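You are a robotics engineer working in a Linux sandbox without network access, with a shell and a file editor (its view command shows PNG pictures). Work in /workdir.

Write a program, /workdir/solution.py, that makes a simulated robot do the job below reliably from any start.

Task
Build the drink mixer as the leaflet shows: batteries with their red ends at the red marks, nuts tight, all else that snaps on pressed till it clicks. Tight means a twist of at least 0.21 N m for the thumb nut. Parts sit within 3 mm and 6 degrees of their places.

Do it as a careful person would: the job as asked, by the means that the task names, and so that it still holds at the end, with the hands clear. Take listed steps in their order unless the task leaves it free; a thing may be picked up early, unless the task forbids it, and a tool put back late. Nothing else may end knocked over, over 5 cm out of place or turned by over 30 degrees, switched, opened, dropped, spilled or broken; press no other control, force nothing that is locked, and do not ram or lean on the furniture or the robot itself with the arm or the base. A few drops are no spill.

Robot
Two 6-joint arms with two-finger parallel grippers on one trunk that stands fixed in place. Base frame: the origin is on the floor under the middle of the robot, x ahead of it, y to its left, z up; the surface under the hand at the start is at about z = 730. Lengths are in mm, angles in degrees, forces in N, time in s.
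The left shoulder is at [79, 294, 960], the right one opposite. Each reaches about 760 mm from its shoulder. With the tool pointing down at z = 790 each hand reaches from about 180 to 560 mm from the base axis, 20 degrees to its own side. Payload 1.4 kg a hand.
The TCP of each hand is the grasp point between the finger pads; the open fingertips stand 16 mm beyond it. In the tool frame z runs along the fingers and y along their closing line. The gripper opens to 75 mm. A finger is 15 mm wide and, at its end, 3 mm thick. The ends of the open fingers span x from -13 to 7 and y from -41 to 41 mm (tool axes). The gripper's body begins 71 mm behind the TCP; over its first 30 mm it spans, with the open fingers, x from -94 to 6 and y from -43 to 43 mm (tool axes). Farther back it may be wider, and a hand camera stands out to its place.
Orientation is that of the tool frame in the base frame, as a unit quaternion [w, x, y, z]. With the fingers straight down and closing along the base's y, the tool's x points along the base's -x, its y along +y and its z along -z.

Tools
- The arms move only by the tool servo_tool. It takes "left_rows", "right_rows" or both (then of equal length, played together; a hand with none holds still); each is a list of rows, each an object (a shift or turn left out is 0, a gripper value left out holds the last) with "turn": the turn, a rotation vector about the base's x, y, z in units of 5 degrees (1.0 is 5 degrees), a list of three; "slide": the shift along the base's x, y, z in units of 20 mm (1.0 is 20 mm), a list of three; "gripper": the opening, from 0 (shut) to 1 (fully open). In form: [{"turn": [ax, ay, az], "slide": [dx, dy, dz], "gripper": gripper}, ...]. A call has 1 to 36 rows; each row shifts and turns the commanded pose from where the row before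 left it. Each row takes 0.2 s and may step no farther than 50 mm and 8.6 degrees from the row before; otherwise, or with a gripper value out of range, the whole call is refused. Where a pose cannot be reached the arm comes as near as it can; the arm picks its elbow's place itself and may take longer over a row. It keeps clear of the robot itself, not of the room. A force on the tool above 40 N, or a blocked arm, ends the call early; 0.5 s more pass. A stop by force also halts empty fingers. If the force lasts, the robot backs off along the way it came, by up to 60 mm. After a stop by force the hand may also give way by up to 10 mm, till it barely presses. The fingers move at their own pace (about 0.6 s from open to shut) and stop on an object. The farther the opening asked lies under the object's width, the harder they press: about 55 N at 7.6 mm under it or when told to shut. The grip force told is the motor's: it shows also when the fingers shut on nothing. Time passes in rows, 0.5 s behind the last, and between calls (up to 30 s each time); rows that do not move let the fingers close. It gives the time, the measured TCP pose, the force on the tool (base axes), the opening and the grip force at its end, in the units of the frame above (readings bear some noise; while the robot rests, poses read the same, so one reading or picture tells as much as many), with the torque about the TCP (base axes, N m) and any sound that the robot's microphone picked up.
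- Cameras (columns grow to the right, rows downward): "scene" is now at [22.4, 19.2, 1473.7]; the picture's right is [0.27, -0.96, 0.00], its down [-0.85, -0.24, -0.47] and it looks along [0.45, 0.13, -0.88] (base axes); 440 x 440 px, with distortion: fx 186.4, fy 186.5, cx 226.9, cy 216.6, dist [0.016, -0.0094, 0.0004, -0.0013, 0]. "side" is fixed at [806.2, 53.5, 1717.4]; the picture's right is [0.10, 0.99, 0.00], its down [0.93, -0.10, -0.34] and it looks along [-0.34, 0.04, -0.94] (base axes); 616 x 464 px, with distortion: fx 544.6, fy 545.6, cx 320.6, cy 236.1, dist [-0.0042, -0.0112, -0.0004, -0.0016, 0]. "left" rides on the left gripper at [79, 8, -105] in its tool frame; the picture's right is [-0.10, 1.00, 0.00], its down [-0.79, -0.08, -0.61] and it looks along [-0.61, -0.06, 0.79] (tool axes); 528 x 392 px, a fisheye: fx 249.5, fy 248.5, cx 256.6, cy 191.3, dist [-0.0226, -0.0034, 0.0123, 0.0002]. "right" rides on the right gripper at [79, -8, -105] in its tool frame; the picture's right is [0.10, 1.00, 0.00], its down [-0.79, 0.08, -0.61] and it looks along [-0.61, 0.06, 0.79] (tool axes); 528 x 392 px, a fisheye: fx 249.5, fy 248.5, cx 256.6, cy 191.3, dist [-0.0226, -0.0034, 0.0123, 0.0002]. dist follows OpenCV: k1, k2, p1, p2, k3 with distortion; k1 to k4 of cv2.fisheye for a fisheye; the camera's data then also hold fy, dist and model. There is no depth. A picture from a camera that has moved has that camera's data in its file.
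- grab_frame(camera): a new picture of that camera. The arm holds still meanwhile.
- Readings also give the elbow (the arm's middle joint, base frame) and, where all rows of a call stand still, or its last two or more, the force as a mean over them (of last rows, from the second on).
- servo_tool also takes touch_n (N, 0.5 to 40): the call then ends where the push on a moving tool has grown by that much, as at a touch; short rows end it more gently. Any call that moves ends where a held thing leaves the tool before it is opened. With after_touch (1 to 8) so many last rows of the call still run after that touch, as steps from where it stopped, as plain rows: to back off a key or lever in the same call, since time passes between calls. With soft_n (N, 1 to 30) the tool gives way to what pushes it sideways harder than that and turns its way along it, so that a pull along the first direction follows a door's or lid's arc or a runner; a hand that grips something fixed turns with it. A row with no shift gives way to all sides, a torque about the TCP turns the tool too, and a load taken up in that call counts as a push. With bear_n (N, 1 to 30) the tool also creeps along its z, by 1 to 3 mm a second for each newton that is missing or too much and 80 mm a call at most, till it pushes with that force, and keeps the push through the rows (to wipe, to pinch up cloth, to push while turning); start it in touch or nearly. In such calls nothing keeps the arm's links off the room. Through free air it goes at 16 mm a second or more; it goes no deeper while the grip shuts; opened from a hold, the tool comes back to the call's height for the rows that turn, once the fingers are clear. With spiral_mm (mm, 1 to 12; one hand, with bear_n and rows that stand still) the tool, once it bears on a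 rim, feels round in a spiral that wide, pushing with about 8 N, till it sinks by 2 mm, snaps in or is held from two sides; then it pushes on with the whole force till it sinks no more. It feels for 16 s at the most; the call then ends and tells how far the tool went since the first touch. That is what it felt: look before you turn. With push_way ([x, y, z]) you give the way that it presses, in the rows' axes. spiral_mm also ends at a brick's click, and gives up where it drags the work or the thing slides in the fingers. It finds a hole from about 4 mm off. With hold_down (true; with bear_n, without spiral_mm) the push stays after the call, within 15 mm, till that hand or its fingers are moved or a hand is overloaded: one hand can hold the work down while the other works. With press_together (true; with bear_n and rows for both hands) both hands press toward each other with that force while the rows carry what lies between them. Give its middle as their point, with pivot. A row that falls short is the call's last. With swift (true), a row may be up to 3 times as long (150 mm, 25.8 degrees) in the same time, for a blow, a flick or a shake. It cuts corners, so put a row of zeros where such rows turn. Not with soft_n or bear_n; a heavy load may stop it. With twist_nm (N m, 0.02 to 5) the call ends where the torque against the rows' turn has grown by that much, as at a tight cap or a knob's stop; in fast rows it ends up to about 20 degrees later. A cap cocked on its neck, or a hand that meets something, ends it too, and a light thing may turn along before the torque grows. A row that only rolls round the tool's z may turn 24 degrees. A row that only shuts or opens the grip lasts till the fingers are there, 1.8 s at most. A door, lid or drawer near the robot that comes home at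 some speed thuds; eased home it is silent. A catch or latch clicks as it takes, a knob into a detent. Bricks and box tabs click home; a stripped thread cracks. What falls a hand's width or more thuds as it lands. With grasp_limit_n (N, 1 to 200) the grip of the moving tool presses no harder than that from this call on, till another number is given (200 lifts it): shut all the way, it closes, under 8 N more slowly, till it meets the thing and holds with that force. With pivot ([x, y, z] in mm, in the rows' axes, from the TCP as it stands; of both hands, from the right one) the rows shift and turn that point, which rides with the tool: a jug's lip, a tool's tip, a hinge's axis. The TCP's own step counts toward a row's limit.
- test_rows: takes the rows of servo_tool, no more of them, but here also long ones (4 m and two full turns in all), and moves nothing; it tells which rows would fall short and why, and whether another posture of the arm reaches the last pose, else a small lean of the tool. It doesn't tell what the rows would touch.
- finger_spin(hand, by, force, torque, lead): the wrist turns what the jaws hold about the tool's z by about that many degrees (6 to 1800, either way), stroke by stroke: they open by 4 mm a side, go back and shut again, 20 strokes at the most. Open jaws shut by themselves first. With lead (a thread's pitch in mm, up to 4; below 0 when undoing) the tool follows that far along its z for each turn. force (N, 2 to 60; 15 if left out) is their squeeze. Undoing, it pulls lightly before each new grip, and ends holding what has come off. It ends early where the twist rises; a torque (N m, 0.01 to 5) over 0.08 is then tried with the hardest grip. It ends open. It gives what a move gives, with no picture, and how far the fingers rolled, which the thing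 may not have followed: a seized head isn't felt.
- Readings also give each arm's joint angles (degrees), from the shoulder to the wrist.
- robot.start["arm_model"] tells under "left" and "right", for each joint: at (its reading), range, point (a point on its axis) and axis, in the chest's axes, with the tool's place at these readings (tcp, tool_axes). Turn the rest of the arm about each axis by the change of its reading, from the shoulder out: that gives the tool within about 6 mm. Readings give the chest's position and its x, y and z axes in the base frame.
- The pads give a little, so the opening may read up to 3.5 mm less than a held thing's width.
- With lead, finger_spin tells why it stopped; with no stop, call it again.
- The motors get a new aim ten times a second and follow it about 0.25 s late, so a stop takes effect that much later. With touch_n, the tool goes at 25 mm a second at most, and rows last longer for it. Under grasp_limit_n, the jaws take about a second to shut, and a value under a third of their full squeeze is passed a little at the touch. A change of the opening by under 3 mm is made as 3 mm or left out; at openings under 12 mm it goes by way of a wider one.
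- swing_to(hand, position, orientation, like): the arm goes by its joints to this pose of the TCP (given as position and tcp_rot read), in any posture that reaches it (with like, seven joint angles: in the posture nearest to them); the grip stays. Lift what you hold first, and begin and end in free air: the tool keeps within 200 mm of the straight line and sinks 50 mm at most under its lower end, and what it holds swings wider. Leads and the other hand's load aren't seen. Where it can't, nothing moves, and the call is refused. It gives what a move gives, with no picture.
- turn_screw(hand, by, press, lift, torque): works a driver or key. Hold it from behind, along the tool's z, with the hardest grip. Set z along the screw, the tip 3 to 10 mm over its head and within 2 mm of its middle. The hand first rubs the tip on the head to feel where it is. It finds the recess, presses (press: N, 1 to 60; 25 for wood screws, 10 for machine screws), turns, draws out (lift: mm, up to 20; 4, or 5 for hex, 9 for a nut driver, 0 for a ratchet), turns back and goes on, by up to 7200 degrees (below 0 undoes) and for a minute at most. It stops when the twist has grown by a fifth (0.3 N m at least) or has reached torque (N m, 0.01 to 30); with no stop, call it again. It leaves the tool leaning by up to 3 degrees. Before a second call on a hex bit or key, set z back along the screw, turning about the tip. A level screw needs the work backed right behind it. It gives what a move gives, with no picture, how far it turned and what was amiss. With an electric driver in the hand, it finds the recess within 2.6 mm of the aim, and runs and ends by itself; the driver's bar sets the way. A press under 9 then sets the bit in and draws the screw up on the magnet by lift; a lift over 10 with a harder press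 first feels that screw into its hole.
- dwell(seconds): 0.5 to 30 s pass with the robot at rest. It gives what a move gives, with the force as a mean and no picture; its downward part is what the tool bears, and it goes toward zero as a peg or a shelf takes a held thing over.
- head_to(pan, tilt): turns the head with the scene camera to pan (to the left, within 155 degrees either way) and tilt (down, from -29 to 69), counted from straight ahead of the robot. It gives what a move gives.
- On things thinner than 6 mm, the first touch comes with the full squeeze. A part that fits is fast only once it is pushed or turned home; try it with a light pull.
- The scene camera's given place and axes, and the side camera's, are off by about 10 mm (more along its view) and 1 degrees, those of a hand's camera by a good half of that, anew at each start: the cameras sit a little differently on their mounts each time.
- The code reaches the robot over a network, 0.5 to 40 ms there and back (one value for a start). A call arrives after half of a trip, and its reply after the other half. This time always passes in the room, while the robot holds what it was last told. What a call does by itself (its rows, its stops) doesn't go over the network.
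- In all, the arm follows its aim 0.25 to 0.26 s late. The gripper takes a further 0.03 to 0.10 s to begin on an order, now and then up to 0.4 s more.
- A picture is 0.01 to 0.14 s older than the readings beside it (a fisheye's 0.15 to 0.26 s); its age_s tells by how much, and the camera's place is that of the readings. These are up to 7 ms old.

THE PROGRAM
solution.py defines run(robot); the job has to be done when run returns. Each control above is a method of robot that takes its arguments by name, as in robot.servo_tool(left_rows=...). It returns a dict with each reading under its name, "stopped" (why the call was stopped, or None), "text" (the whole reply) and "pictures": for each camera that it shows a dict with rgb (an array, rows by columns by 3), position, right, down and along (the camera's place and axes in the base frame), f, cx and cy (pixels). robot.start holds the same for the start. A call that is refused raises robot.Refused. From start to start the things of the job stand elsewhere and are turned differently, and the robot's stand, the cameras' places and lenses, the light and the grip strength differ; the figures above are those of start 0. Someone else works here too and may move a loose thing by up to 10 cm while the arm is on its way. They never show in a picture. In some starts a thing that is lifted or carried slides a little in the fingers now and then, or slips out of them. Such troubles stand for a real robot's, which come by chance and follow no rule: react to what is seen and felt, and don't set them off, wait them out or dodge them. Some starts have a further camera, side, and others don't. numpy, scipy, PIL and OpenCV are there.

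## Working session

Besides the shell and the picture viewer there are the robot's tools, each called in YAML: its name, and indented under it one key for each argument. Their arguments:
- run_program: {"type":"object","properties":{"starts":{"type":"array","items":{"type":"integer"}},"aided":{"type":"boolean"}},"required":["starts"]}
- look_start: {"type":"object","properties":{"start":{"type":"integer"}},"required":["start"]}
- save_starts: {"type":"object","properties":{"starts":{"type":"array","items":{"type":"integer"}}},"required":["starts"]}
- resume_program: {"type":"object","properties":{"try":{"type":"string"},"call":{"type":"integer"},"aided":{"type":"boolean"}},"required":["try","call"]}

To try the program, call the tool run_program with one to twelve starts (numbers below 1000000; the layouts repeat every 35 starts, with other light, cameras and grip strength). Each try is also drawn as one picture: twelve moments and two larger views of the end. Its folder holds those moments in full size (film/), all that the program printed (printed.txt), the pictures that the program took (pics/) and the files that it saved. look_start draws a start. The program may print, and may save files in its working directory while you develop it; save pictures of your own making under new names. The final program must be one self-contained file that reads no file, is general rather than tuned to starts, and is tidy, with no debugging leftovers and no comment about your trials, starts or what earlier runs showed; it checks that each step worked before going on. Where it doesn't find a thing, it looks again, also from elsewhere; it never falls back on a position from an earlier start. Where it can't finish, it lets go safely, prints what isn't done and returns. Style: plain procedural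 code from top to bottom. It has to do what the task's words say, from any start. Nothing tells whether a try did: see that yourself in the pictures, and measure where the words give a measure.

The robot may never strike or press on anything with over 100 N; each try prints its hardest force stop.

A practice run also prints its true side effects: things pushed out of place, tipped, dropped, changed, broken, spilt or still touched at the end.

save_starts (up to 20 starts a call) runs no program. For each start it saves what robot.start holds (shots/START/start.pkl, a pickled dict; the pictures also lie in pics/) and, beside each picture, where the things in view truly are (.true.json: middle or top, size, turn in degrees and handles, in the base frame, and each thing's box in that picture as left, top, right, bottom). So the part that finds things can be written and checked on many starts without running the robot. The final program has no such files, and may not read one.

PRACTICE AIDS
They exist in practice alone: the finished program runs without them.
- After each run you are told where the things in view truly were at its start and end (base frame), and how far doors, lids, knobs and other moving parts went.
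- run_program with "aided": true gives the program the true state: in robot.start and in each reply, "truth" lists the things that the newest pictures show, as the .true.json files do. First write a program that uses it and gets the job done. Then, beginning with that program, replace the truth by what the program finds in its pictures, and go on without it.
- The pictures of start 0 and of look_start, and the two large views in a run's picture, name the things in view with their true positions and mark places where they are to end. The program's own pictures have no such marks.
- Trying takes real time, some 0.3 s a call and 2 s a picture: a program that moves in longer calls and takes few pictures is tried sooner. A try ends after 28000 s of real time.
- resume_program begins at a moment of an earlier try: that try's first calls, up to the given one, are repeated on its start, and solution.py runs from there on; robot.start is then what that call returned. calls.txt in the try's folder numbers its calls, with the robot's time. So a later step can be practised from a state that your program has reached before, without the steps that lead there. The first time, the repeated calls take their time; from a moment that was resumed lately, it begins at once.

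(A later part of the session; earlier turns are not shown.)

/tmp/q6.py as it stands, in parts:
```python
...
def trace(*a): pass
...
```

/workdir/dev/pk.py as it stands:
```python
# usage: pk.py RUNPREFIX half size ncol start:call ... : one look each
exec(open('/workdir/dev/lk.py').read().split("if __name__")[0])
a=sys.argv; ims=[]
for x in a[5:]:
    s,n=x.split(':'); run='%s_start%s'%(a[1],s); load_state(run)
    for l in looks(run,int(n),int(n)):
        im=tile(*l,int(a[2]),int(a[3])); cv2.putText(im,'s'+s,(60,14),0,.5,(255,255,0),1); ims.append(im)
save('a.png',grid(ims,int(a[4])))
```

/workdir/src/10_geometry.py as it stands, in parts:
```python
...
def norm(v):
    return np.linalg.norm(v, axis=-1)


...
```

```bash
cd /workdir && python3 dev/pk.py 046 170 380 4 316:825 316:829 316:965 316:971 316:994 316:1018 316:1025 316:1054; awk '($1>=920 && $1<=966)' runs/046_start316/servo.txt | cut -c1-170; grep -A3 -B6 TROUBLE runs/046_start316/trace.txt | cut -c1-150
```

```text
920 r 2 [-0.2  0.2 -2.5] [-0.   0.1  0.1] -> [ 484.6 -152.1  978.7] [ 11.5  30.2   0.   68.7  64.6  56.9 -54.9] [0.1 0.8 0.5] 16.3 1153.7
921 r 2 [-0.1  0.3 -2.5] [ 0.  -0.1  0.1] -> [ 484.2 -151.8  978.7] [ 11.5  29.7   0.   69.5  64.   56.9 -54.9] [3.  0.  4.3] 16.3 1154.6
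922 r 2 [ 0.2  0.3 -2.5] [-0.1  0.2  0.1] -> [ 484.3 -151.6  978.4] [ 11.5  29.8   0.   69.5  63.9  56.8 -54.9] [ 1.  -0.1  4. ] 16.3 1155.6
923 r 2 [ 0.   0.3 -2.5] [-0.   0.1  0.1] -> [ 484.1 -151.4  978.3] [ 11.5  29.4   0.   70.2  63.3  56.8 -54.9] [ 0.5 -0.4  5.3] 16.3 1156.5
924 r 2 [-0.4 -0.9  9.9] [ 0.2 -0.8 -0.4] -> [ 483.6 -152.1  979. ] [ 11.5  29.4   0.   70.1  63.6  56.8 -54.9] [-1.7  0.4  0.1] 16.3 1157.4
925 r 2 [-0.  -0.   3.6] [-0.1  0.4  0.2] -> [ 483.9 -151.6  981. ] [ 11.5  30.    0.   68.6  65.   56.8 -54.9] [-2.4  0.3 -0.8] 16.3 1158.3
926 r 2 [ 2.5  9.1 -0.5] [ 0.  -0.2  0.3] -> [ 486.6 -144.7  980.8] [ 12.3  31.2   0.   66.8  65.4  56.9 -54.5] [-1.8 -0.4 -1. ] 16.3 1159.3
927 r 2 [-0.4  3.7 -0.2] [ 0.1 -0.1 -0.1] -> [ 487.1 -140.3  980.1] [ 12.8  31.1   0.   67.1  64.5  56.9 -54. ] [ 1.5 -0.9  0.2] 16.3 1160.2
928 r 2 [-0.8 -0.5  0.4] [-0.1  0.1 -0.2] -> [ 486.  -140.8  978.8] [ 12.8  31.1   0.   67.5  64.5  56.9 -54. ] [2.  0.4 0.2] 16.3 1161.1
929 r 2 [ 0.2 -0.4  1.4] [-0.1 -0.1 -0.1] -> [ 486.4 -141.1  982.2] [ 12.9  31.1   0.   66.5  65.2  57.4 -53.6] [ 2.2 -0.5  1. ] 16.3 1162.1
930 r 2 [-0.2  0.1 -1.3] [ 0.2 -0.1  0.2] -> [ 486.1 -140.9  979.8] [ 12.9  31.2   0.   67.   64.8  57.4 -53.6] [ 1.9 -0.8 -0.5] 16.3 1163.0
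931 r 2 [-0.  -0.  -2.5] [ 0.1 -0.1  0.1] -> [ 486.  -140.3  978.4] [ 12.9  30.7   0.   68.2  63.7  57.1 -53.5] [-4.4 -1.1 -2.3] 16.3 1163.9
932 r 2 [ 0.1 -0.6 -2.5] [-0.   0.1  0. ] -> [ 486.  -140.9  976.3] [ 12.8  30.7   0.   68.7  63.2  57.  -53.7] [2.6 0.  1.6] 16.3 1164.9
933 r 2 [ 0.3 -0.5 -2.5] [-0.   0.1 -0. ] -> [ 486.7 -141.1  975.3] [ 12.8  30.7   0.   68.9  63.   57.  -53.7] [ 0.1 -0.1 -0.6] 16.3 1165.8
934 r 2 [-0.1 -0.8 -2.5] [-0.1  0.1  0. ] -> [ 485.6 -140.4  971.4] [ 12.9  30.7   0.   69.7  62.5  57.  -53.8] [-5.2 -1.1 -1.9] 16.3 1166.7
935 r 2 [ 0.4 -0.7 -2.5] [-0. -0. -0.] -> [ 486.4 -142.   971.1] [ 12.7  30.7   0.   69.8  62.3  57.  -53.9] [0.  1.2 0.3] 16.3 1167.6
936 r 2 [ 0.3 -0.7 -2.5] [-0.1  0.  -0.1] -> [ 486.3 -141.8  969.6] [ 12.7  30.7   0.   70.2  61.9  57.  -53.9] [ 0.1  1.1 -0.6] 16.3 1168.6
937 r 2 [ 0.3 -0.7 -2.5] [-0.1  0.  -0.1] -> [ 486.6 -141.7  966.6] [ 12.7  30.7   0.   70.8  61.3  57.  -53.9] [0.2 0.  0.1] 16.3 1169.5
938 r 5 [  0.   0. -22.] [-0.1  0.  -0.1] -> [ 487.  -141.6  945.8] [ 12.6  30.7   0.   75.6  56.4  56.9 -53.9] [0.2 0.6 0.4] 16.3 1171.0
939 r 5 [ -0.3  -0.1 -22. ] [-0.1  0.1 -0.1] -> [ 487.2 -141.   924.6] [ 12.7  31.1   0.   79.9  51.6  56.8 -53.9] [-0.2  0.4  0.2] 16.3 1172.6
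940 r 2 [-0.5 -0.4 -2.5] [-0.2  0.2 -0.1] -> [ 486.9 -140.9  922.4] [ 12.7  31.1   0.   80.4  51.1  56.9 -53.7] [-0.7  1.2  0.7] 16.3 1173.5
941 r 2 [-0.4 -0.3 -2.5] [-0.2  0.1 -0. ] -> [ 486.  -141.1  918.7] [ 12.7  31.1   0.   81.2  50.3  56.9 -53.7] [-0.2  1.4  1.1] 16.3 1174.4
942 r 5 [  0.3  -0.3 -22. ] [-0.2  0.  -0.1] -> [ 485.7 -141.   897.4] [ 12.8  32.2   0.   84.4  46.3  57.  -53.7] [1.6 0.1 1.8] 16.3 1176.0
943 r 2 [ 0.3  0.1 -2.5] [-0.1 -0.   0. ] -> [ 485.8 -140.9  896. ] [ 12.8  32.3   0.   84.6  46.   57.1 -53.7] [0.2 1.2 1.2] 16.3 1176.9
944 r 2 [ 0.2  0.1 -2.5] [-0.1 -0.   0. ] -> [ 486.1 -140.8  892.2] [ 12.8  32.7   0.   84.7  45.5  57.  -53.7] [0.4 0.8 0.3] 16.3 1177.8
945 r 5 [  0.   -0.1 -22. ] [-0.1 -0.1 -0. ] -> [ 486.9 -140.   870.7] [ 12.9  34.1   0.   87.6  41.   57.  -53.6] [0.2 1.9 0.1] 16.3 1179.3
946 r 2 [-0.8  2.7 -2.5] [-0.1  0.   0. ] -> [ 486.3 -139.6  868.1] [ 13.1  34.3   0.   87.9  40.7  57.6 -53.4] [-1.3  0.1 -0.2] 16.3 1180.3
947 r 2 [-0.4 -0.3 -2.5] [ 0.2 -0.1  0.1] -> [ 485.7 -140.1  862.6] [ 13.1  34.4   0.   89.1  39.3  57.5 -53.4] [-0.4  0.9 -0.7] 16.3 1181.2
948 r 4 [  0.2  -0.4 -15. ] [0.1 0.  0.1] -> [ 489.6 -139.3  856.1] [ 13.   34.8   0.   90.2  36.5  57.5 -53.4] [-0.8  0.2  2.4] 16.3 1182.5
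949 r 2 [-2.5 -0.9 -2.5] [0.  0.6 0.1] -> [ 489.6 -139.5  855.7] [ 12.9  34.9   0.   90.2  36.5  57.1 -53.7] [-0.2  0.3  3.3] 16.3 1183.4
950 r 2 [ 0.8  1.2 -2.5] [-0.2  0.6 -0. ] -> [ 486.6 -139.2  844.3] [ 13.   36.6   0.   89.8  36.9  57.1 -53.6] [1.  1.4 0.4] 16.3 1184.4
951 r 3 [-0.5 -1.3 -5.8] [-0.  -0.3 -0.1] -> [ 486.4 -139.7  841.6] [ 13.   36.6   0.   90.5  36.   57.1 -53.6] [1.  0.6 1.1] 16.3 1185.5
952 r 2 [-0.2 -1.1 -2.5] [ 0.  -0.2 -0.1] -> [ 486.2 -139.9  838.3] [ 12.9  36.6   0.   91.4  34.9  57.1 -53.6] [0.3 1.2 1.3] 16.3 1186.4
953 r 2 [ 1.3  2.  -2.5] [-0.  -0.  -0.1] -> [ 486.8 -139.6  836.8] [ 13.   36.8   0.   91.4  34.6  57.1 -53.5] [-4.6  0.5  0.8] 16.3 1187.3
954 r 2 [-0.5 -1.3 -2.5] [-0.1 -0.  -0. ] -> [ 487.  -139.6  836.3] [ 13.   36.9   0.   91.4  34.5  57.1 -53.5] [-0.9  0.   3.1] 16.3 1188.3
955 r 6 [-21.2  -8.9 -22.3] [-3.1  4.8 -0.2] -> [ 485.8 -139.9  835.1] [ 13.1  36.7   0.   91.9  34.1  57.5 -53.5] [-0.7  0.9  6.8] 16.3 1190.0
956 r 4 [22.6 14.4 31.5] [ 4.2 -6.1  0.7] -> [ 486.8 -139.3  837.2] [ 12.9  36.4   0.   92.2  33.5  57.  -53.5] [ 5.8  0.4 -0.1] 16.3 1191.3
957 r 2 [1.  0.6 2.1] [ 0.6 -0.4 -0.1] -> [ 486.4 -138.7  836.5] [ 13.1  36.3   0.   92.4  33.3  57.  -53.4] [ 1.5 -0.5  0.3] 16.3 1192.3
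958 r 2 [ 0.   0.  -2.5] [-0.2  0.3 -0. ] -> [ 486.3 -138.4  836.4] [ 13.1  36.4   0.   92.4  33.4  57.  -53.4] [-1.7  0.2 -1.6] 16.3 1193.2
959 r 2 [-0.  -0.  -2.5] [-0.2  0.3  0. ] -> [ 487.  -138.5  836.7] [ 13.   36.4   0.   92.4  33.2  57.  -53.4] [-0.4  0.6  0.1] 16.3 1194.1
960 r 2 [-0.5  0.  -2.5] [-0.2  0.4 -0. ] -> [ 487.1 -138.4  836.5] [ 13.   36.5   0.   92.3  33.2  57.  -53.4] [-0.5  0.   2.7] 16.3 1195.0
961 r 2 [-0.5 -0.2 -2.5] [-0.2  0.3  0. ] -> [ 487.3 -137.7  836.3] [ 13.1  36.8   0.   91.7  33.8  57.  -53.4] [-2.2 -0.6  2.8] 16.3 1196.0
962 r 2 [1.9 1.2 9.8] [ 0.6 -1.   0.1] -> [ 487.3 -137.5  836.8] [ 13.2  36.6   0.   92.   33.4  57.  -53.3] [ 1.2 -0.3  0.9] 16.3 1196.9
963 r 2 [0 0 0] [0 0 0] -> [ 488.2 -137.7  837.7] [ 13.1  36.6   0.   91.8  33.6  57.  -53.3] [-0.6 -0.2 -0.3] 25.5 1198.0
964 r 5 [ 0.1  0.  30. ] [ 0. -0. -0.] -> [ 486.3 -137.9  863.8] [ 13.1  34.4   0.   88.8  39.2  57.  -53.3] [ 0.1 -0.7 -1.5] 25.5 1199.5
966 r 2 [-2.  -0.2 -3.9] [-0.1  0.6  0. ] -> [ 486.3 -137.7  863.7] [ 13.2  34.4   0.   88.9  39.2  57.  -53.2] [ 1.3  0.3 -0.2] 25.5 1202.3
1133   base [ 4.1  0.2 -2.5] [-0.1 -0.2 -2.4] m 0.31
1135   in hand [-0.  -0.  -0.1] [ 0.   0.1 -0. ] m 0.37 0.16 0.27 0.14
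1135   base [ 1.5 -1.1 -1.2] [-0.2 -0.6 -0.6] m 0.30
1145   touch (0, 0) 6.0 [-0.6  0.9 26. ] [0.8 0.3 0.5] F[1.  0.9 5.9]
1158   touch (-2.3, 0) 5.9 [-1.7 -0.6 25.9] [ 0.5 -0.  -0.1] F[1.1 0.5 6.5]
1168   held back [ 5.8 -4.4 18.7] [-0.9 -2.4 -0.9] [0.2, -0.1, 4.2]
1168 TROUBLE the hand is held back @ fit_next mount <genexpr> insert enter <genexpr> touch settle
1172   in hand [ 0.   0.3 -0. ] [ 0.  -0.1  0. ] m 0.33 0.12 0.17 0.16
1184   fit ring [-0.2 -0.8  0.1] [-0. -0.  0.] m 0.52 c 0.85 v 1
1238 found base 0.37@468,-49,728 0.13@348,-23,729
```

View /workdir/v/a.png

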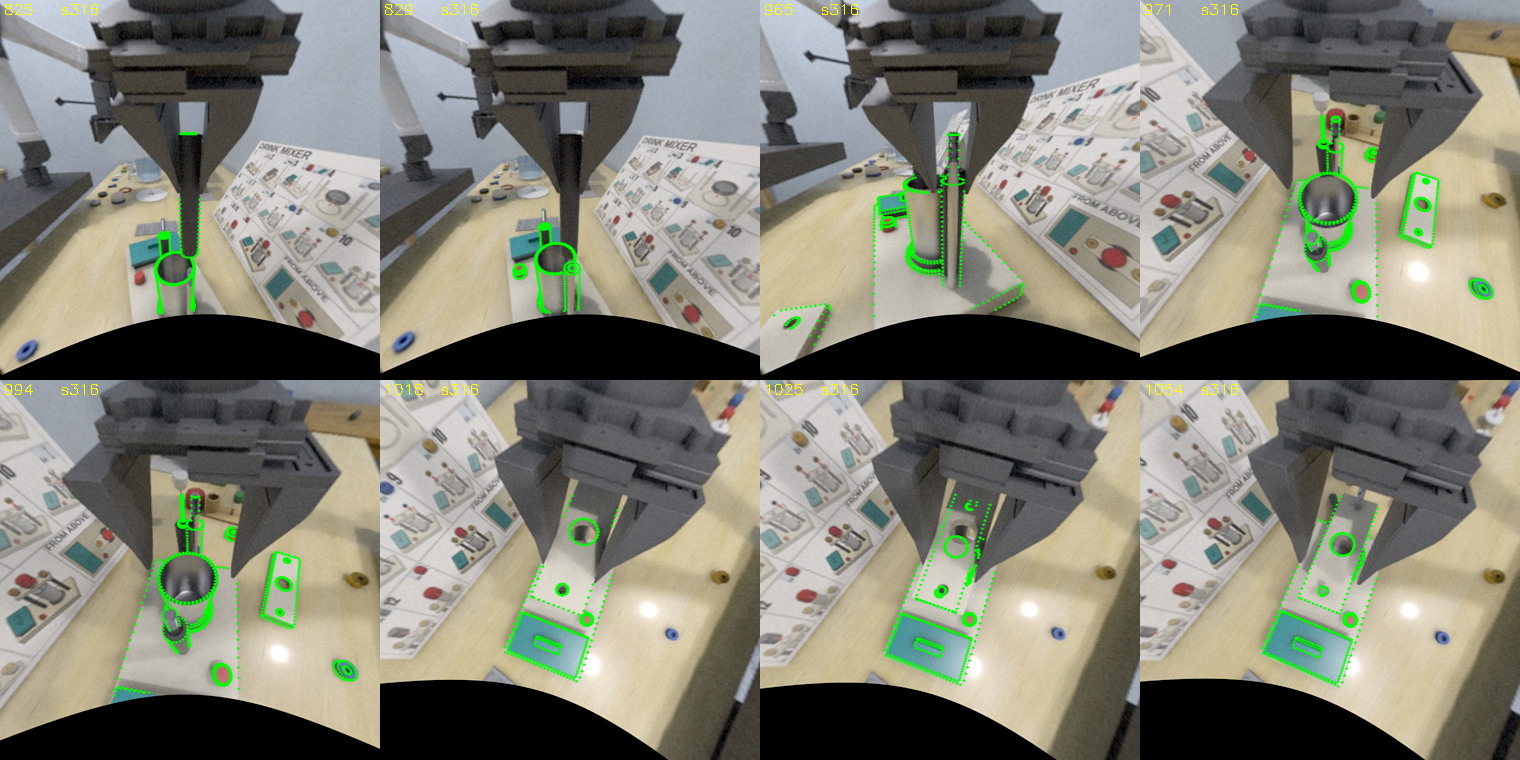

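```bash
cd /workdir && python3 - <<'E'
import glob,re,collections
import numpy as np
S=collections.defaultdict(list); D=collections.defaultdict(list); rows=[]
for f in sorted(glob.glob('/workdir/runs/04[0-6]_*/trace.txt')):
    k=None; n=0
    for l in open(f):
        w=l.split()
        if len(w)>2 and w[1]=='JOB': k=w[2]; job=l; n=0
        if ' touch ' in l: n+=1; last=l
        if ' down ' in l:
            v=np.array(re.findall(r'\[([^\]]*)\]',l)[0].split(),float); D[k].append(np.hypot(*v[:2]))
            if k=='sleeve' and (n>2 or np.hypot(*v[:2])>4): print(f[14:26],job.split(']')[1][2:6],job.split('tilt')[1][:12],n,last[7:50].strip(),'|',l[7:40].strip())
        if 'SITS' in l:
            v=np.array(re.findall(r'\[([^\]]*)\]',l)[0].split(),float); m=[float(x) for x in l.split(' m ')[1].split(' c ')[0].split()]
            S[w[2]].append((max(m),np.linalg.norm(v),float(l.split(' c ')[1]),f[14:26]+':'+w[0]))
for k in S:
    s=sorted(S[k]); print(k,len(s),'med %.2f'%np.median([x[0] for x in s]),' '.join('%.2f/%.1f/%s'%(x[0],x[1],x[3][1:3]+x[3][9:]) for x in s[:6]))
for k in D: print(k,'down lateral',np.round(np.sort(D[k])[[len(D[k])//2,-6,-5,-4,-3,-2,-1]],1))
E
```

```text
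040_start252 104.  48 30 345 m 4 ouch (2.3, 0) -6.4 [  3.8  -1.2 139.6] [ 0. | own 62.6 [ 4.9 -1.5 62.6] [-0.1 -
040_start255 104.  28 345 150  9 ouch (-4.5, 0) -8.0 [  4.7  -1.8 138. ] [ 0 | own 16.0 [ 4.5 -0.9 16.1] [ 0.3
042_start276 104.  28 0 150 me 9 touch (-4.5, 0) -6.4 [  3.6  -2.7 139.6] [- | down 3.4 [ 3.9 -2.3  3.4] [ 0. -0
044_start284 104.  28 0 150 me 9 touch (-4.5, 0) -8.0 [  3.5  -2.7 138. ] [- | down 4.6 [ 3.8 -2.4  4.6] [ 0.1 -
046_start316 104.  35 45 150 m 10 ouch (4.5, 0) -9.0 [ -5.5   1.9 137.1] [0.1 | own 6.7 [-6.7  3.7  6.8] [-0.   0
battery 218 med 0.48 0.00/0.0/43282:478 0.35/0.5/41274:387 0.35/1.9/42279:413 0.36/0.2/40252:232 0.36/1.4/42288:248 0.36/1.4/42288:317
knob 54 med 0.40 0.24/0.5/40252:534 0.27/0.4/43289:386 0.31/0.3/46316:541 0.31/0.5/46356:881 0.33/0.4/46329:502 0.34/0.1/43292:617
cover 54 med 0.52 0.44/0.8/41270:586 0.45/0.9/41274:661 0.45/1.7/42278:669 0.46/0.7/46328:730 0.46/1.1/42279:604 0.46/1.3/46324:659
dish 54 med 0.41 0.32/2.3/46329:617 0.33/2.2/42294:717 0.34/1.3/46328:786 0.35/1.6/40252:646 0.35/1.7/45321:917 0.36/1.5/44284:918
beaker 195 med 0.57 0.18/1.3/45326:1056 0.18/1.6/45326:1055 0.22/4.0/45326:1019 0.23/4.0/45326:1036 0.34/1.4/44284:1208 0.34/1.5/44284:1207
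sleeve 105 med 0.57 0.27/2.7/46316:965 0.37/1.4/44284:1201 0.39/1.4/45343:778 0.42/2.1/42308:761 0.43/0.8/45318:753 0.43/1.3/46322:979
bridge 52 med 0.66 0.32/0.8/41268:1028 0.36/0.6/46316:1054 0.54/0.8/46315:1500 0.54/2.1/45343:955 0.55/1.7/40260:816 0.56/2.3/46329:985
ring 102 med 0.56 0.35/1.8/41269:910 0.39/0.5/45320:1085 0.39/1.8/46316:1290 0.41/0.7/45343:1053 0.41/1.5/43286:1263 0.43/0.3/40256:941
nut 103 med 0.54 0.30/0.6/41265:1754 0.32/0.7/43290:1095 0.36/2.0/46316:1339 0.38/0.9/45318:1085 0.42/1.2/46361:982 0.43/1.6/43289:1223
whisk 50 med 0.43 0.31/0.4/43289:1521 0.31/0.6/45343:1597 0.33/1.1/42279:1640 0.34/0.7/40260:1465 0.34/1.3/46328:1793 0.35/0.8/42287:1666
motor 48 med 0.57 0.46/1.1/46329:1670 0.47/0.9/43289:1572 0.48/0.3/42277:1510 0.49/0.8/45319:1766 0.51/1.1/42294:1725 0.51/1.3/45343:1650
cap 48 med 0.47 0.40/0.6/42276:2248 0.40/1.4/46322:1853 0.41/0.5/41269:1527 0.42/1.1/45323:1825 0.42/1.5/41263:1715 0.42/1.7/42288:1656
battery down lateral [1.1 3.3 3.4 3.5 3.9 4.2 5.4]
knob down lateral [1.5 3.2 3.3 3.6 3.8 4.  5.3]
cover down lateral [0.6 1.4 1.5 1.6 1.7 1.7 2.4]
dish down lateral [1.3 2.1 2.1 2.2 2.4 2.4 2.8]
beaker down lateral [1.3 3.2 3.5 3.7 4.1 4.4 6.3]
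sleeve down lateral [1.4 4.  4.5 4.5 4.6 5.1 7.7]
bridge down lateral [1.5 3.3 3.3 3.4 3.9 4.  4.2]
ring down lateral [1.1 3.1 3.2 3.4 3.5 3.6 3.9]
nut down lateral [1.4 3.2 3.2 3.3 3.3 3.3 3.4]
whisk down lateral [1.6 2.8 2.9 3.2 3.3 3.4 5. ]
motor down lateral [1.  1.9 1.9 2.1 2.1 2.9 8.7]
cap down lateral [0.8 1.3 1.6 1.9 2.3 2.4 2.7]
```

```bash
cd /workdir && cat > dev/sl.py <<'E'
import glob,re,collections,sys
import numpy as np
rows=[]
for f in sorted(glob.glob('/workdir/runs/04[0-9]_*/trace.txt')):
    k=None
    for l in open(f):
        w=l.split()
        if len(w)>2 and w[1] in('JOB','MOVE'): k=w[2] if w[1]=='JOB' else None; job=l; ih=[]; t=[]; bs=[]
        if k!=sys.argv[1]: continue
        g=[np.array(x.split(),float) for x in re.findall(r'\[([^\]]*)\]',l)]
        if 'in hand' in l: ih.append(g[0][0])
        if ' base ' in l: bs.append(g[0])
        if ' touch ' in l: t.append((l.split('(')[1].split(')')[0],g[0]))
        if ' down ' in l:
            print(f[14:26],job.split('] [')[1][:4],job.split("(")[1].split(')')[0],job.split('tilt')[1].split('merit')[0],'ih',np.round(ih[:4],1),'n',len(t),t[-1][0],t[-1][1][:2],'down',g[0][:2]); k=None
E
python3 dev/sl.py sleeve | awk '{print}' | sort -k2,2 -k3,3 | grep "104" | cut -c1-130
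```

```text
042_start287 104. 'left', 21  48 300 210  ih [-0.1 -0.  -0.1 -0.1] n 2 -2.3, 0 [1.9 2.8] down [1.9 1. ]
046_start322 104. 'left', 6  42 315 210  ih [ 0.2  0.2 -0.  -0.1] n 1 0, 0 [2.1 0.7] down [ 0.8 -0. ]
040_start250 104. 'right', 17  20 330 90  ih [ 0.2  0.1 -0.  -0.1] n 1 0, 0 [ 0.7 -0.2] down [ 0.3 -0. ]
040_start252 104. 'right', 21  48 30 345  ih [1.1 0.2 0.1 0.1] n 1 0, 0 [ 2.3 -1.4] down [ 2.7 -1.3]
040_start253 104. 'right', 19  35 90 150  ih [-0.6 -0.2 -0.5 -0.1] n 2 -2.3, 0 [ 2.5 -1.1] down [ 2.  -0.9]
040_start255 104. 'right', 18  28 345 150  ih [ 0.6 -1.1  0.1 -0.8] n 9 -4.5, 0 [ 4.7 -1.8] down [ 4.5 -0.9]
040_start256 104. 'right', 18  28 285 150  ih [-1.4  0.1  0.  -0.2] n 1 0, 0 [-0.3  0.1] down [ 0.7 -0.6]
040_start259 104. 'right', 18  28 285 105  ih [-1.6  0.1 -0.1 -0.1] n 1 0, 0 [-0.7 -0.1] down [0.4 1.3]
040_start260 104. 'right', 18  28 345 150  ih [-0.6 -0.4  0.1  0. ] n 1 0, 0 [0.4 1.1] down [0.1 1.5]
040_start266 104. 'right', 18  28 315 150  ih [ 0.8 -0.  -0.1  0. ] n 2 -2.3, 0 [ 1.1 -2.3] down [ 2.4 -1.9]
040_start273 104. 'right', 18  28 0 90  ih [ 0.1  1.1  4.1 -0.3] n 1 0, 0 [0.7 1.1] down [0.8 1.3]
041_start262 104. 'right', 19  35 300 135  ih [ 2.2 -3.3  2.3  0.1] n 2 -2.3, 0 [ 0.8 -1.6] down [ 1.5 -0.9]
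041_start263 104. 'right', 19  35 60 150  ih [ 1.   0.3 -0.1 -0.8] n 2 -2.3, 0 [ 1.1 -0.5] down [1.9 1.5]
041_start265 104. 'right', 18  28 345 150  ih [-0.6 -0.6  0.2 -0. ] n 1 0, 0 [0.5 0.1] down [-0.5 -0.2]
041_start268 104. 'right', 5  35 30 150  ih [-1.  -0.5  0.2 -0.3] n 1 0, 0 [0.8 0.8] down [-0.2  0.3]
041_start269 104. 'right', 18  28 300 150  ih [ 0.8 -0.2  0.8  1.3] n 1 0, 0 [-0.4 -0.5] down [0.  0.3]
041_start270 104. 'right', 18  28 90 150  ih [ 1.1 -0.  -0.  -0.2] n 1 0, 0 [-0.7 -0.2] down [0.  0.3]
041_start271 104. 'right', 17  20 30 90  ih [ 0.3 -0.   0.1 -0. ] n 1 0, 0 [ 0.1 -0. ] down [0.2 0.7]
041_start274 104. 'right', 5  35 330 150  ih [-0.5 -0.1 -0.6  0.1] n 1 0, 0 [-0.6  0.8] down [-0.8  3.9]
041_start275 104. 'right', 5  35 60 150  ih [ 0.9  0.2 -0.3 -0.5] n 2 -2.3, 0 [ 1.9 -1. ] down [ 2.2 -0.2]
042_start276 104. 'right', 18  28 0 150  ih [-0.4 -3.7  2.7 -0.1] n 9 -4.5, 0 [ 3.6 -2.7] down [ 3.9 -2.3]
042_start277 104. 'right', 18  28 270 150  ih [-1.9 -0.2  0.   0.2] n 1 0, 0 [0.1 0. ] down [0.7 0.9]
042_start278 104. 'right', 17  20 345 150  ih [-0.3 -0.   0.1  0.1] n 1 0, 0 [-1.   0.5] down [-1.1  1.3]
042_start279 104. 'right', 19  35 45 135  ih [ 0.1  0.  -0.  -0.1] n 1 0, 0 [-0.7 -1.3] down [ 0.3 -0.3]
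042_start281 104. 'right', 19  35 75 135  ih [-0.1  0.   0.1 -0.2] n 1 0, 0 [-0.2  0.6] down [0.9 1.8]
042_start288 104. 'right', 18  28 330 150  ih [ 1.1 -0.1 -0.2 -0.1] n 2 -2.3, 0 [ 1.6 -0.6] down [ 2.8 -1.4]
042_start294 104. 'right', 18  28 60 90  ih [-0.5  0.2 -0.  -0.3] n 1 0, 0 [-0.2 -0.4] down [1.1 1.1]
042_start308 104. 'right', 17  20 0 150  ih [ 0.2 -0.1 -0.1 -0.1] n 2 -2.3, 0 [ 0.6 -1.1] down [ 1.3 -1.8]
043_start282 104. 'right', 5  35 0 150  ih [ 0.7 -0.1  0.1  0.2] n 2 -2.3, 0 [ 0.3 -1.9] down [0.6 0.2]
043_start283 104. 'right', 19  35 330 345  ih [ 2.3 -1.  -0.1 -0. ] n 1 0, 0 [-0.3 -0.4] down [-0.4 -1.5]
043_start285 104. 'right', 18  28 330 150  ih [ 0.2  0.  -0.3 -1.5] n 2 -2.3, 0 [ 1.7 -1.4] down [1.5 1.1]
043_start286 104. 'right', 17  20 345 150  ih [-0.5 -0.4  0.2 -0.2] n 1 0, 0 [-0.3  0.1] down [ 0.2 -0.8]
043_start289 104. 'right', 19  35 45 135  ih [ 0.9  0.2 -0.  -0.3] n 1 0, 0 [-0.  -1.1] down [ 0.1 -0.3]
043_start290 104. 'right', 18  28 0 150  ih [ 0.3  0.   0.  -0.2] n 2 -2.3, 0 [ 2.7 -1.2] down [ 2.4 -0.4]
043_start291 104. 'right', 18  28 345 150  ih [-0.2 -0.2 -0.2  0.3] n 1 0, 0 [-0.7 -0.5] down [ 0.1 -0.3]
043_start292 104. 'right', 17  20 330 150  ih [ 0.4  0.  -0.1  0.1] n 1 0, 0 [-0.2 -0.2] down [ 1.3 -0.4]
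044_start284 104. 'right', 18  28 0 150  ih [ 0.4 -0.1  0.2 -1. ] n 9 -4.5, 0 [ 3.5 -2.7] down [ 3.8 -2.4]
045_start317 104. 'right', 18  28 330 90  ih [ 0.7  0.1 -0.1 -0. ] n 1 0, 0 [-0.5  0.4] down [-0.7  0.9]
045_start318 104. 'right', 19  35 315 345  ih [-0.8 -0.2 -0.1 -0.1] n 1 0, 0 [-0.7 -1.1] down [ 0.6 -2.7]
045_start319 104. 'right', 18  28 345 150  ih [-0.  -0.2 -0.2  0. ] n 1 0, 0 [-1.3 -0.5] down [0.2 0.2]
045_start320 104. 'right', 17  20 345 165  ih [ 0.1  0.4 -1.   0.4] n 1 0, 0 [-1.2  1.1] down [-0.8  1. ]
045_start321 104. 'right', 18  28 330 150  ih [-0.  -0.1 -0.4 -0.1] n 1 0, 0 [0.2 0.6] down [1.3 0.7]
045_start323 104. 'right', 19  35 90 150  ih [ 0.3  0.  -0.2 -0.3] n 1 0, 0 [1.9 0.5] down [0.7 0.5]
045_start325 104. 'right', 18  28 330 150  ih [-1.2 -0.  -0.4  0.2] n 1 0, 0 [ 1.  -0.7] down [-0.2  0.7]
045_start343 104. 'right', 17  20 330 150  ih [ 1.  -0.   0.3 -0.2] n 1 0, 0 [-0.9  0.2] down [ 0.2 -0.7]
046_start315 104. 'right', 20  42 75 330  ih [ 1.  -0.9 -0.4 -0.2] n 1 0, 0 [-0.8  1.1] down [ 1.  -0.5]
046_start316 104. 'right', 5  35 45 150  ih [-0.4  0.3 -0.2 -1.8] n 10 4.5, 0 [-5.5  1.9] down [-6.7  3.7]
046_start324 104. 'right', 5  35 45 150  ih [-0.5 -0.2  0.  -1.2] n 2 -2.3, 0 [ 2. -2.] down [ 1.3 -0.9]
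046_start327 104. 'right', 18  28 90 90  ih [-1.5  0.1  1.6 -0.1] n 1 0, 0 [0.1 1.2] down [-0.2  0.1]
046_start328 104. 'right', 18  28 75 150  ih [ 1.7  0.  -0.   0. ] n 1 0, 0 [ 0.9 -0.8] down [ 0.8 -0.2]
046_start329 104. 'right', 18  28 60 105  ih [ 1.4 -0.2 -0.1 -0.1] n 1 0, 0 [-1.  -0.1] down [-0.7  1.5]
046_start356 104. 'right', 17  20 345 150  ih [ 0.5 -0.1  0.1 -0.1] n 1 0, 0 [ 0.1 -0.8] down [-0.  -1.4]
046_start361 104. 'right', 18  28 75 90  ih [ 0.7 -0.1 -0.1  0.1] n 1 0, 0 [-0.2 -0.1] down [-0.1  0.5]
```

```bash
cd /workdir && awk '/JOB dish/{p=1} /JOB sleeve/{p=0} p' runs/046_start356/trace.txt | grep -v found | cut -c1-120 | awk '!/touch/ || n++<12 || n>40' | head -90
```

```text
949 JOB dish [266.9  32.3] [50.  0.] ('left', 7) tilt 48 0 45 merit 43
954   fit dish [1.2 1.4 1.2] [-0.  0.  0.] m 0.39 c 0.74 v 1
960   fit dish [-0.2  0.1  0.1] [-0.1  0.   0. ] m 0.41 c 0.57 v 2
967   fit dish [0.  0.2 0.2] [-0.1  0.   0. ] m 0.35 c 0.15 v 3
968   shut dish [-0.2 -0.9 -0.1] [ 0.  -0.   0.3] w 1.5
969   in hand [-0.3 -0.5  0.7] [ 0.8 -0.2  0.1] m 0.39
971   in hand [-0.  -0.2 -0.7] [-0.6 -0.8  0.1] m 0.41 0.32 0.18 0.18
975   in hand [ 0.2  0.  -0.6] [-0.8 -1.1 -0. ] m 0.46 0.14 0.19 0.22
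975   base [ 0.9  2.4 -0. ] [ 0.  -0.2 -0.1] m 0.49
978   in hand [-0.2 -0.1  0.3] [-0.2  0.6  0.1] m 0.43 0.12 0.21 0.23
978   base [-1.2 -1.   0.2] [0.  0.1 0.1] m 0.49
989   touch (6, 0) 0.5 [7.4 5.7 4.6] [ 0.6 -0.9 -0.1] F[-1.   0.6  1.8]
999   touch (0, 0) 6.7 [ 2.5  1.  10.7] [ 0.5 -0.7 -0.2] F[-0.7  0.5 -0.1]
1013   touch (-2.3, 0) -2.8 [-0.5 -0.8  1.2] [ 0.2 -0.2  0. ] F[-1.7  1.8  0. ]
1013   down 1.2 [-0.5 -0.8  1.2] [ 0.2 -0.2  0. ] F[-1.7  1.8  0. ]
1018   base [-0.1 -0.3  0.3] [ 0.   0.  -0.3] m 0.54
1018   SITS dish [0.6 0.4 1. ] [ 0.3 -0.5  0. ] m 0.38 0.34 c -0.03
1018 CK 1225s cpu 234s
1018 JOB beaker [ 231.6 -143.8] [50.  0.] ('right', 4) tilt 0 45 15 merit 58
1023   fit beaker [-1.3  2.4  1. ] [-0.  -0.1 -0. ] m 0.28 c 0.45 v 1
1027   fit beaker [-0.   0.1  0.9] [-0.1 -0.1 -0. ] m 0.30 c 0.43 v 2
1034   fit beaker [ 0.7 -0.4 -0.5] [ 0.  -0.3  0.1] m 0.32 c 0.35 v 3
1035   shut beaker [-0.4  0.5  0.7] [-0.3 -0.3 -0. ] w 58.0
1036   in hand [ 1.9 -0.9  0.1] [-0.2 -1.1 -0. ] m 0.26
1038   in hand [0.4 0.7 0.1] [ 0.3 -0.3  0. ] m 0.31 0.32 0.22 0.12 0.22 0.21
1040   in hand [-0.2 -0.1  0.7] [-0. -0. -0.] m 0.42 0.40 0.37 0.17 0.31 0.18
1040   base [ 1.2 -0.4 -2.7] [-0.  -0.3  0.4] m 0.43
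1045   in hand [ 0.2 -0.   0.1] [ 0.  -0.2 -0. ] m 0.43 0.41 0.38 0.16 0.33 0.19
1045   base [ 0.7 -0.5 -0.4] [-0.1  0.  -0.2] m 0.40
1057   touch (6, 0) -2.4 [3.7 1.  5.1] [-0.1  0.7  0.1] F[-0.8  0.8  4.6]
1071   touch (0, 0) -2.6 [-1.4  0.1  4.8] [-0.   0.3  0.1] F[-0.4  0.4  4.1]
1082   touch (-2.3, 0) -2.3 [-3.3 -0.1  5.2] [0.2 0.1 0.4] F[-1.5  0.7  1.8]
1094   touch (2.3, 0) -2.7 [2.  0.8 4.8] [-0.2  0.1  0. ] F[0.9 0.7 7.1]
1107   touch (-1.2, 2) -2.4 [-2.2  0.9  5.1] [-0.  -0.   0.2] F[-1.6 -0.3  4.1]
1122   touch (-1.2, -2) -2.2 [-1.3 -1.1  5.3] [ 0.2  0.3 -0. ] F[2.  0.9 3. ]
1134   touch (1.2, 2) -2.5 [-1.4  3.2  5. ] [0.2 0.6 0.1] F[ 0.8 -0.6  5.2]
1144   touch (1.2, -2) 0.8 [ 0.1 -1.4  8.3] [0.3 0.3 0.1] F[-0.2  1.7  2.2]
1157   touch (0, 0) -0.5 [-3.4  0.   6.9] [ 0.2  0.8 -0. ] F[-0.3  0.7  4.9]
1294   in hand [0.1 0.6 1. ] [0.2 0.  0. ] m 0.20 0.20 0.20 0.19 0.22 0.07
1294   base [-0.6 -0.  -0.2] [0. 0. 0.] m 0.44
1301   in hand [-0.1 -1.6  0.9] [-0.7  0.  -0. ] m 0.22 0.25 0.24 0.24 0.24 0.08
1301   base [-1.4 -2.5 -1.4] [-0.5  0.3 -0.3] m 0.41
1498   touch (3.5, -2) 2.2 [ 3.9 -0.6  9.7] [ 0.2 -0.  -0. ] F[-0.7  0.   3.5]
1509   touch (-2.3, 4) 1.3 [-4.5  3.6  8.9] [0.  0.2 0.3] F[-2.9 -0.4  3. ]
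1519   touch (2.3, -4) 3.3 [ 2.6 -2.6 10.7] [0.3 0.5 0.1] F[4.6 1.6 4.8]
1530   touch (2.3, 4) 1.7 [-2.9  3.7  9.2] [0.2 0.7 0.1] F[1.5 0.4 5.3]
1541   touch (-2.3, -4) 2.1 [-2.2 -2.   9.6] [ 0.6  0.2 -0.1] F[ 1.1 -0.2  2.7]
1541 TROUBLE the beaker does not go in @ fit_next mount
1546   in hand [ 0.4 -0.3  1.5] [ 0.1 -0.2  0. ] m 0.21 0.23 0.20 0.20 0.21 0.07
1564   fit beaker [ 2.5 -5.6 -0.3] [-0. -0. -0.] m 0.08 c 0.12 v 1
1564 TROUBLE the beaker is not where it was @ free_the_hands set_down refit
1620 CK 1646s cpu 269s
1620 JOB beaker [255.4  64.4] [50.  0.] ('right', 5) tilt 10 90 195 merit 57
1623   fit beaker [-0.3  1.9 -1.1] [ 0.2 -0.1  0. ] m 0.42 c 0.51 v 1
1627   fit beaker [ 0.2  0.3 -0.9] [ 0.2 -0.   0. ] m 0.45 c 0.35 v 2
1635   fit beaker [-0.2  0.1 -0.2] [ 0.1 -0.   0. ] m 0.49 c 0.27 v 3
1636   shut beaker [-0.1 -0.4 -0.6] [ 0.2 -0.1  0.3] w 57.5
1637   in hand [-1.5 -0.1 -0. ] [ 0.3 -0.7  0. ] m 0.33
1639   in hand [0.2 0.5 0.2] [ 0.2 -0.2 -0. ] m 0.37 0.37 0.18 0.14 0.27 0.31
1642   in hand [-0.1  0.2 -0. ] [ 0.1  0.  -0. ] m 0.43 0.41 0.23 0.19 0.34 0.22
1642   base [ 0.1 -0.1 -0.3] [ 0.2 -0.1  0.1] m 0.55
1649   in hand [-0.3 -0.3  0.2] [-0.1  0.1 -0. ] m 0.43 0.42 0.20 0.17 0.33 0.17
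1649   base [0.1 0.  0.3] [ 0.2  0.  -0. ] m 0.53
1658   touch (6, 0) 0.6 [-6.3 -0.8  8. ] [ 0.3  0.2 -0.1] F[0.4 0.1 6. ]
1668   touch (0, 0) -6.6 [0.  0.1 0.9] [-0.   0.1  0.1] F[-0.3 -0.9 -0.9]
1671   down -0.5 [-0.3  0.3 -0.5] [ 0.   0.1 -0.1] F[-0.7 -0.5  3.7]
1679   centred [-0.3  0.8  1.7] [ 0.   0.1 -0.1] F[-0.1 -0.4 -1.2]
1682   base [-0.   0.   0.2] [-0.1 -0.  -0.1] m 0.49
1682   SITS beaker [-2.5  1.6  1.1] [-0.3  0.8  0. ] m 0.46 0.57 c 0.70
1682   centre [1.9 1.8 0. ]
1700   base [-0.   0.1  0.5] [ 0.1 -0.   0. ] m 0.50
1700   SITS beaker [-0.2 -1.3  0.7] [ 0.1 -0.4 -0. ] m 0.56 0.56 c 0.71
1700   centre [-1.4  0.6  0. ]
1701   base [-0.3  0.1 -0.3] [0.  0.1 0. ] m 0.51
1701   SITS beaker [-0.2 -1.3  0.6] [ 0.1 -0.4 -0. ] m 0.57 0.57 c 0.77
1701 CK 1718s cpu 287s
```

```bash
cd /workdir && for s in 322 315 324; do echo "== $s"; grep -B13 "TROUBLE the \(hand\|beaker\)" runs/046_start$s/trace.txt | cut -c1-150; done; grep -B8 -A3 "passed its limit" runs/046_start322/trace.txt | cut -c1-150
```

```text
== 322
593   in hand [-0.2  0.   0.1] [-0.3  0.3 -0.2] m 0.50 0.17 0.15 0.22
593   base [ 0.8  1.2 -0.2] [ 0.  -0.1  0.3] m 0.52
600   in hand [-0.2  0.1  0.2] [-0.   0.6 -0.1] m 0.48 0.19 0.20 0.23
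600   base [-0.9 -1.7  0. ] [ 0.   0.  -0.3] m 0.50
612   touch (6, 0) 0.1 [ 4.8 -8.6  4.5] [-1.  -0.2  0.2] F[-0.9  1.2  2.7]
624   touch (0, 0) -3.8 [ 0.9 -2.   0.3] [-0.5 -0.3  0.3] F[-1.4  1.9  3.5]
624   down 0.2 [ 0.9 -2.   0.3] [-0.5 -0.3  0.3] F[-1.4  1.9  3.5]
628   base [-0.6 -0.1  0. ] [ 0.   0.2 -0.2] m 0.55
628   SITS dish [-0.1 -1.5  1.2] [-0.5 -0.3 -0. ] m 0.47 0.38 c 0.07
628 CK 817s cpu 132s
628 JOB beaker [653.7 426.4] [50.  0.] ('left', 14) tilt 69 15 270 merit 34
635   fit beaker [-1.8  2.3 -1.3] [ 0.1  0.2 -0.3] m 0.72 c 0.31 v 1
639   fit beaker [-0.1  0.  -0. ] [ 0.   0.1 -0.1] m 0.12 c 0.07 v 2
639 TROUBLE the beaker is not where it was @ fit_next pick grasp refit
== 315
475 JOB battery [341.6 350.1] [-86. -42.] ('left', 18) tilt 32 0 0 merit 25
480   fit battery [-0.9 -1.8 -0.2] [ 0.2 -0.  -0.1] m 0.51 c 0.45 v 1
484   fit battery [0.2 0.9 0.7] [ 0.4 -0.  -0.4] m 0.49 c 0.30 v 2
488   fit battery [-0.1  0.3  0.1] [ 0.1 -0.  -0. ] m 0.42 c 0.18 v 3
489   shut battery [-0.1 -0.2 -0.3] [ 0.2 -0.2 -0.2] w 12.7
490   in hand [0.2 0.3 0.1] [0.  0.2 0.4] m 0.39
492   in hand [-0.  -0.4  0. ] [ 0.   0.1 -0. ] m 0.50 0.25 0.23 0.09
496   in hand [-0.   0.  -3.3] [ 0.  -0.3 -0.2] m 0.33 0.42 0.30 0.28
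496   base [ 2.  -7.6  0.5] [ 0.  -0.1 -0. ] m 0.48
501   in hand [-0.1 -0.4 -2.2] [-0.   1.7  0.3] m 0.30 0.30 0.16 0.15
501   base [ 2.9 -1.7 -0.7] [0.4 0.4 0.1] m 0.47
508    ! stopped in row 2 (left hand): the force on the tool passed its limit at 40 N (the readings are from after the stop); the commanded pose is no
508   held back [ 6.4 -5.2  9.8] [-1.  -1.6 -0.2] [3.5, -3.2, -0.5]
508 TROUBLE the hand is held back @ fit_next mount <genexpr> insert enter <genexpr> touch settle
== 324
998   in hand [-0.1  0.1  0.1] [-0.   1.4 -0. ] m 0.39 0.27 0.28 0.17
1001   in hand [-0.2 -0.   0.2] [-0.   2.3  0. ] m 0.51 0.22 0.34 0.19
1001   base [0.2 0.9 0.9] [ 0.1 -0.1  0. ] m 0.64
1006   in hand [-0.1 -0.  -0. ] [0.  0.9 0. ] m 0.54 0.13 0.26 0.17
1006   base [0.1 0.3 0.2] [ 0.1 -0.1 -0.1] m 0.63
1015   touch (0, 0) -7.6 [ 0.1 -0.5 12.4] [0.  0.1 0.2] F[ 0.2 -0.3  0.2]
1020   down 2.2 [ 0.1 -0.4  2.2] [ 0.1  0.1 -0.3] F[2.4 0.3 4.7]
1024   base [-0.4 -0.2  2.1] [-0.1  0.   0.2] m 0.60
1024   SITS ring [-0.5 -0.   0.2] [ 0.1  0.1 -0. ] m 0.60 c 0.91
1024 CK 1024s cpu 140s
1024 JOB ring [ 707.6 -339.7] [-4.  0.] ('right', 10) tilt 48 330 135 merit 34
1029   fit ring [-1.7  3.   0.1] [-0. -0.  0.] m 0.65 c 0.83 v 1
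1040   held back [ 3.6 -1.5 11.2] [-0.5 -0.9 -0.4] [-2.7, -1.2, 2.4]
1040 TROUBLE the hand is held back @ fit_next pick grasp settle
1365   in hand [-1.8  0.1  0. ] [ 0.2 -0.3 -0. ] m 0.35
1367   in hand [-0.2 -0.2  0.2] [-0.3  0.1  0. ] m 0.37 0.35 0.14 0.15
1370   in hand [-0.1  0.1  0.2] [ 0.  -0.2 -0. ] m 0.45 0.43 0.20 0.15
1382   fit cap [-0.   0.   2.3] [0.1 0.1 0. ] m 0.52 c 0.87 v 1
1382 CK 1666s cpu 265s
1382 MOVE nut [ 419.2 -149.6] to [ 335. -140.] ('right', 11) tilt 52 ease 21
1388   fit nut [-2.9 -0.3 -0.4] [-0.  0. -0.] m 0.44 c 0.40 v 1
1392   fit nut [ 2.4  0.7 -1.1] [-0.  0. -0.] m 0.53 c 0.01 v 2
1397    ! stopped in row 2 (right hand): the force on the tool passed its limit at 40 N (the readings are from after the stop); the commanded pose is 
1398   fit nut [ 0.7  0.2 -0.2] [ 0.  0. -0.] m 0.39 c 0.06 v 3
1403   shut nut [-1.2 -0.3 -1.2] [ 0.3 -0.   0. ] w 26.6
1404   in hand [-0.3  0.1 -0.4] [ 0.1 -0.2 -0. ] m 0.40
```

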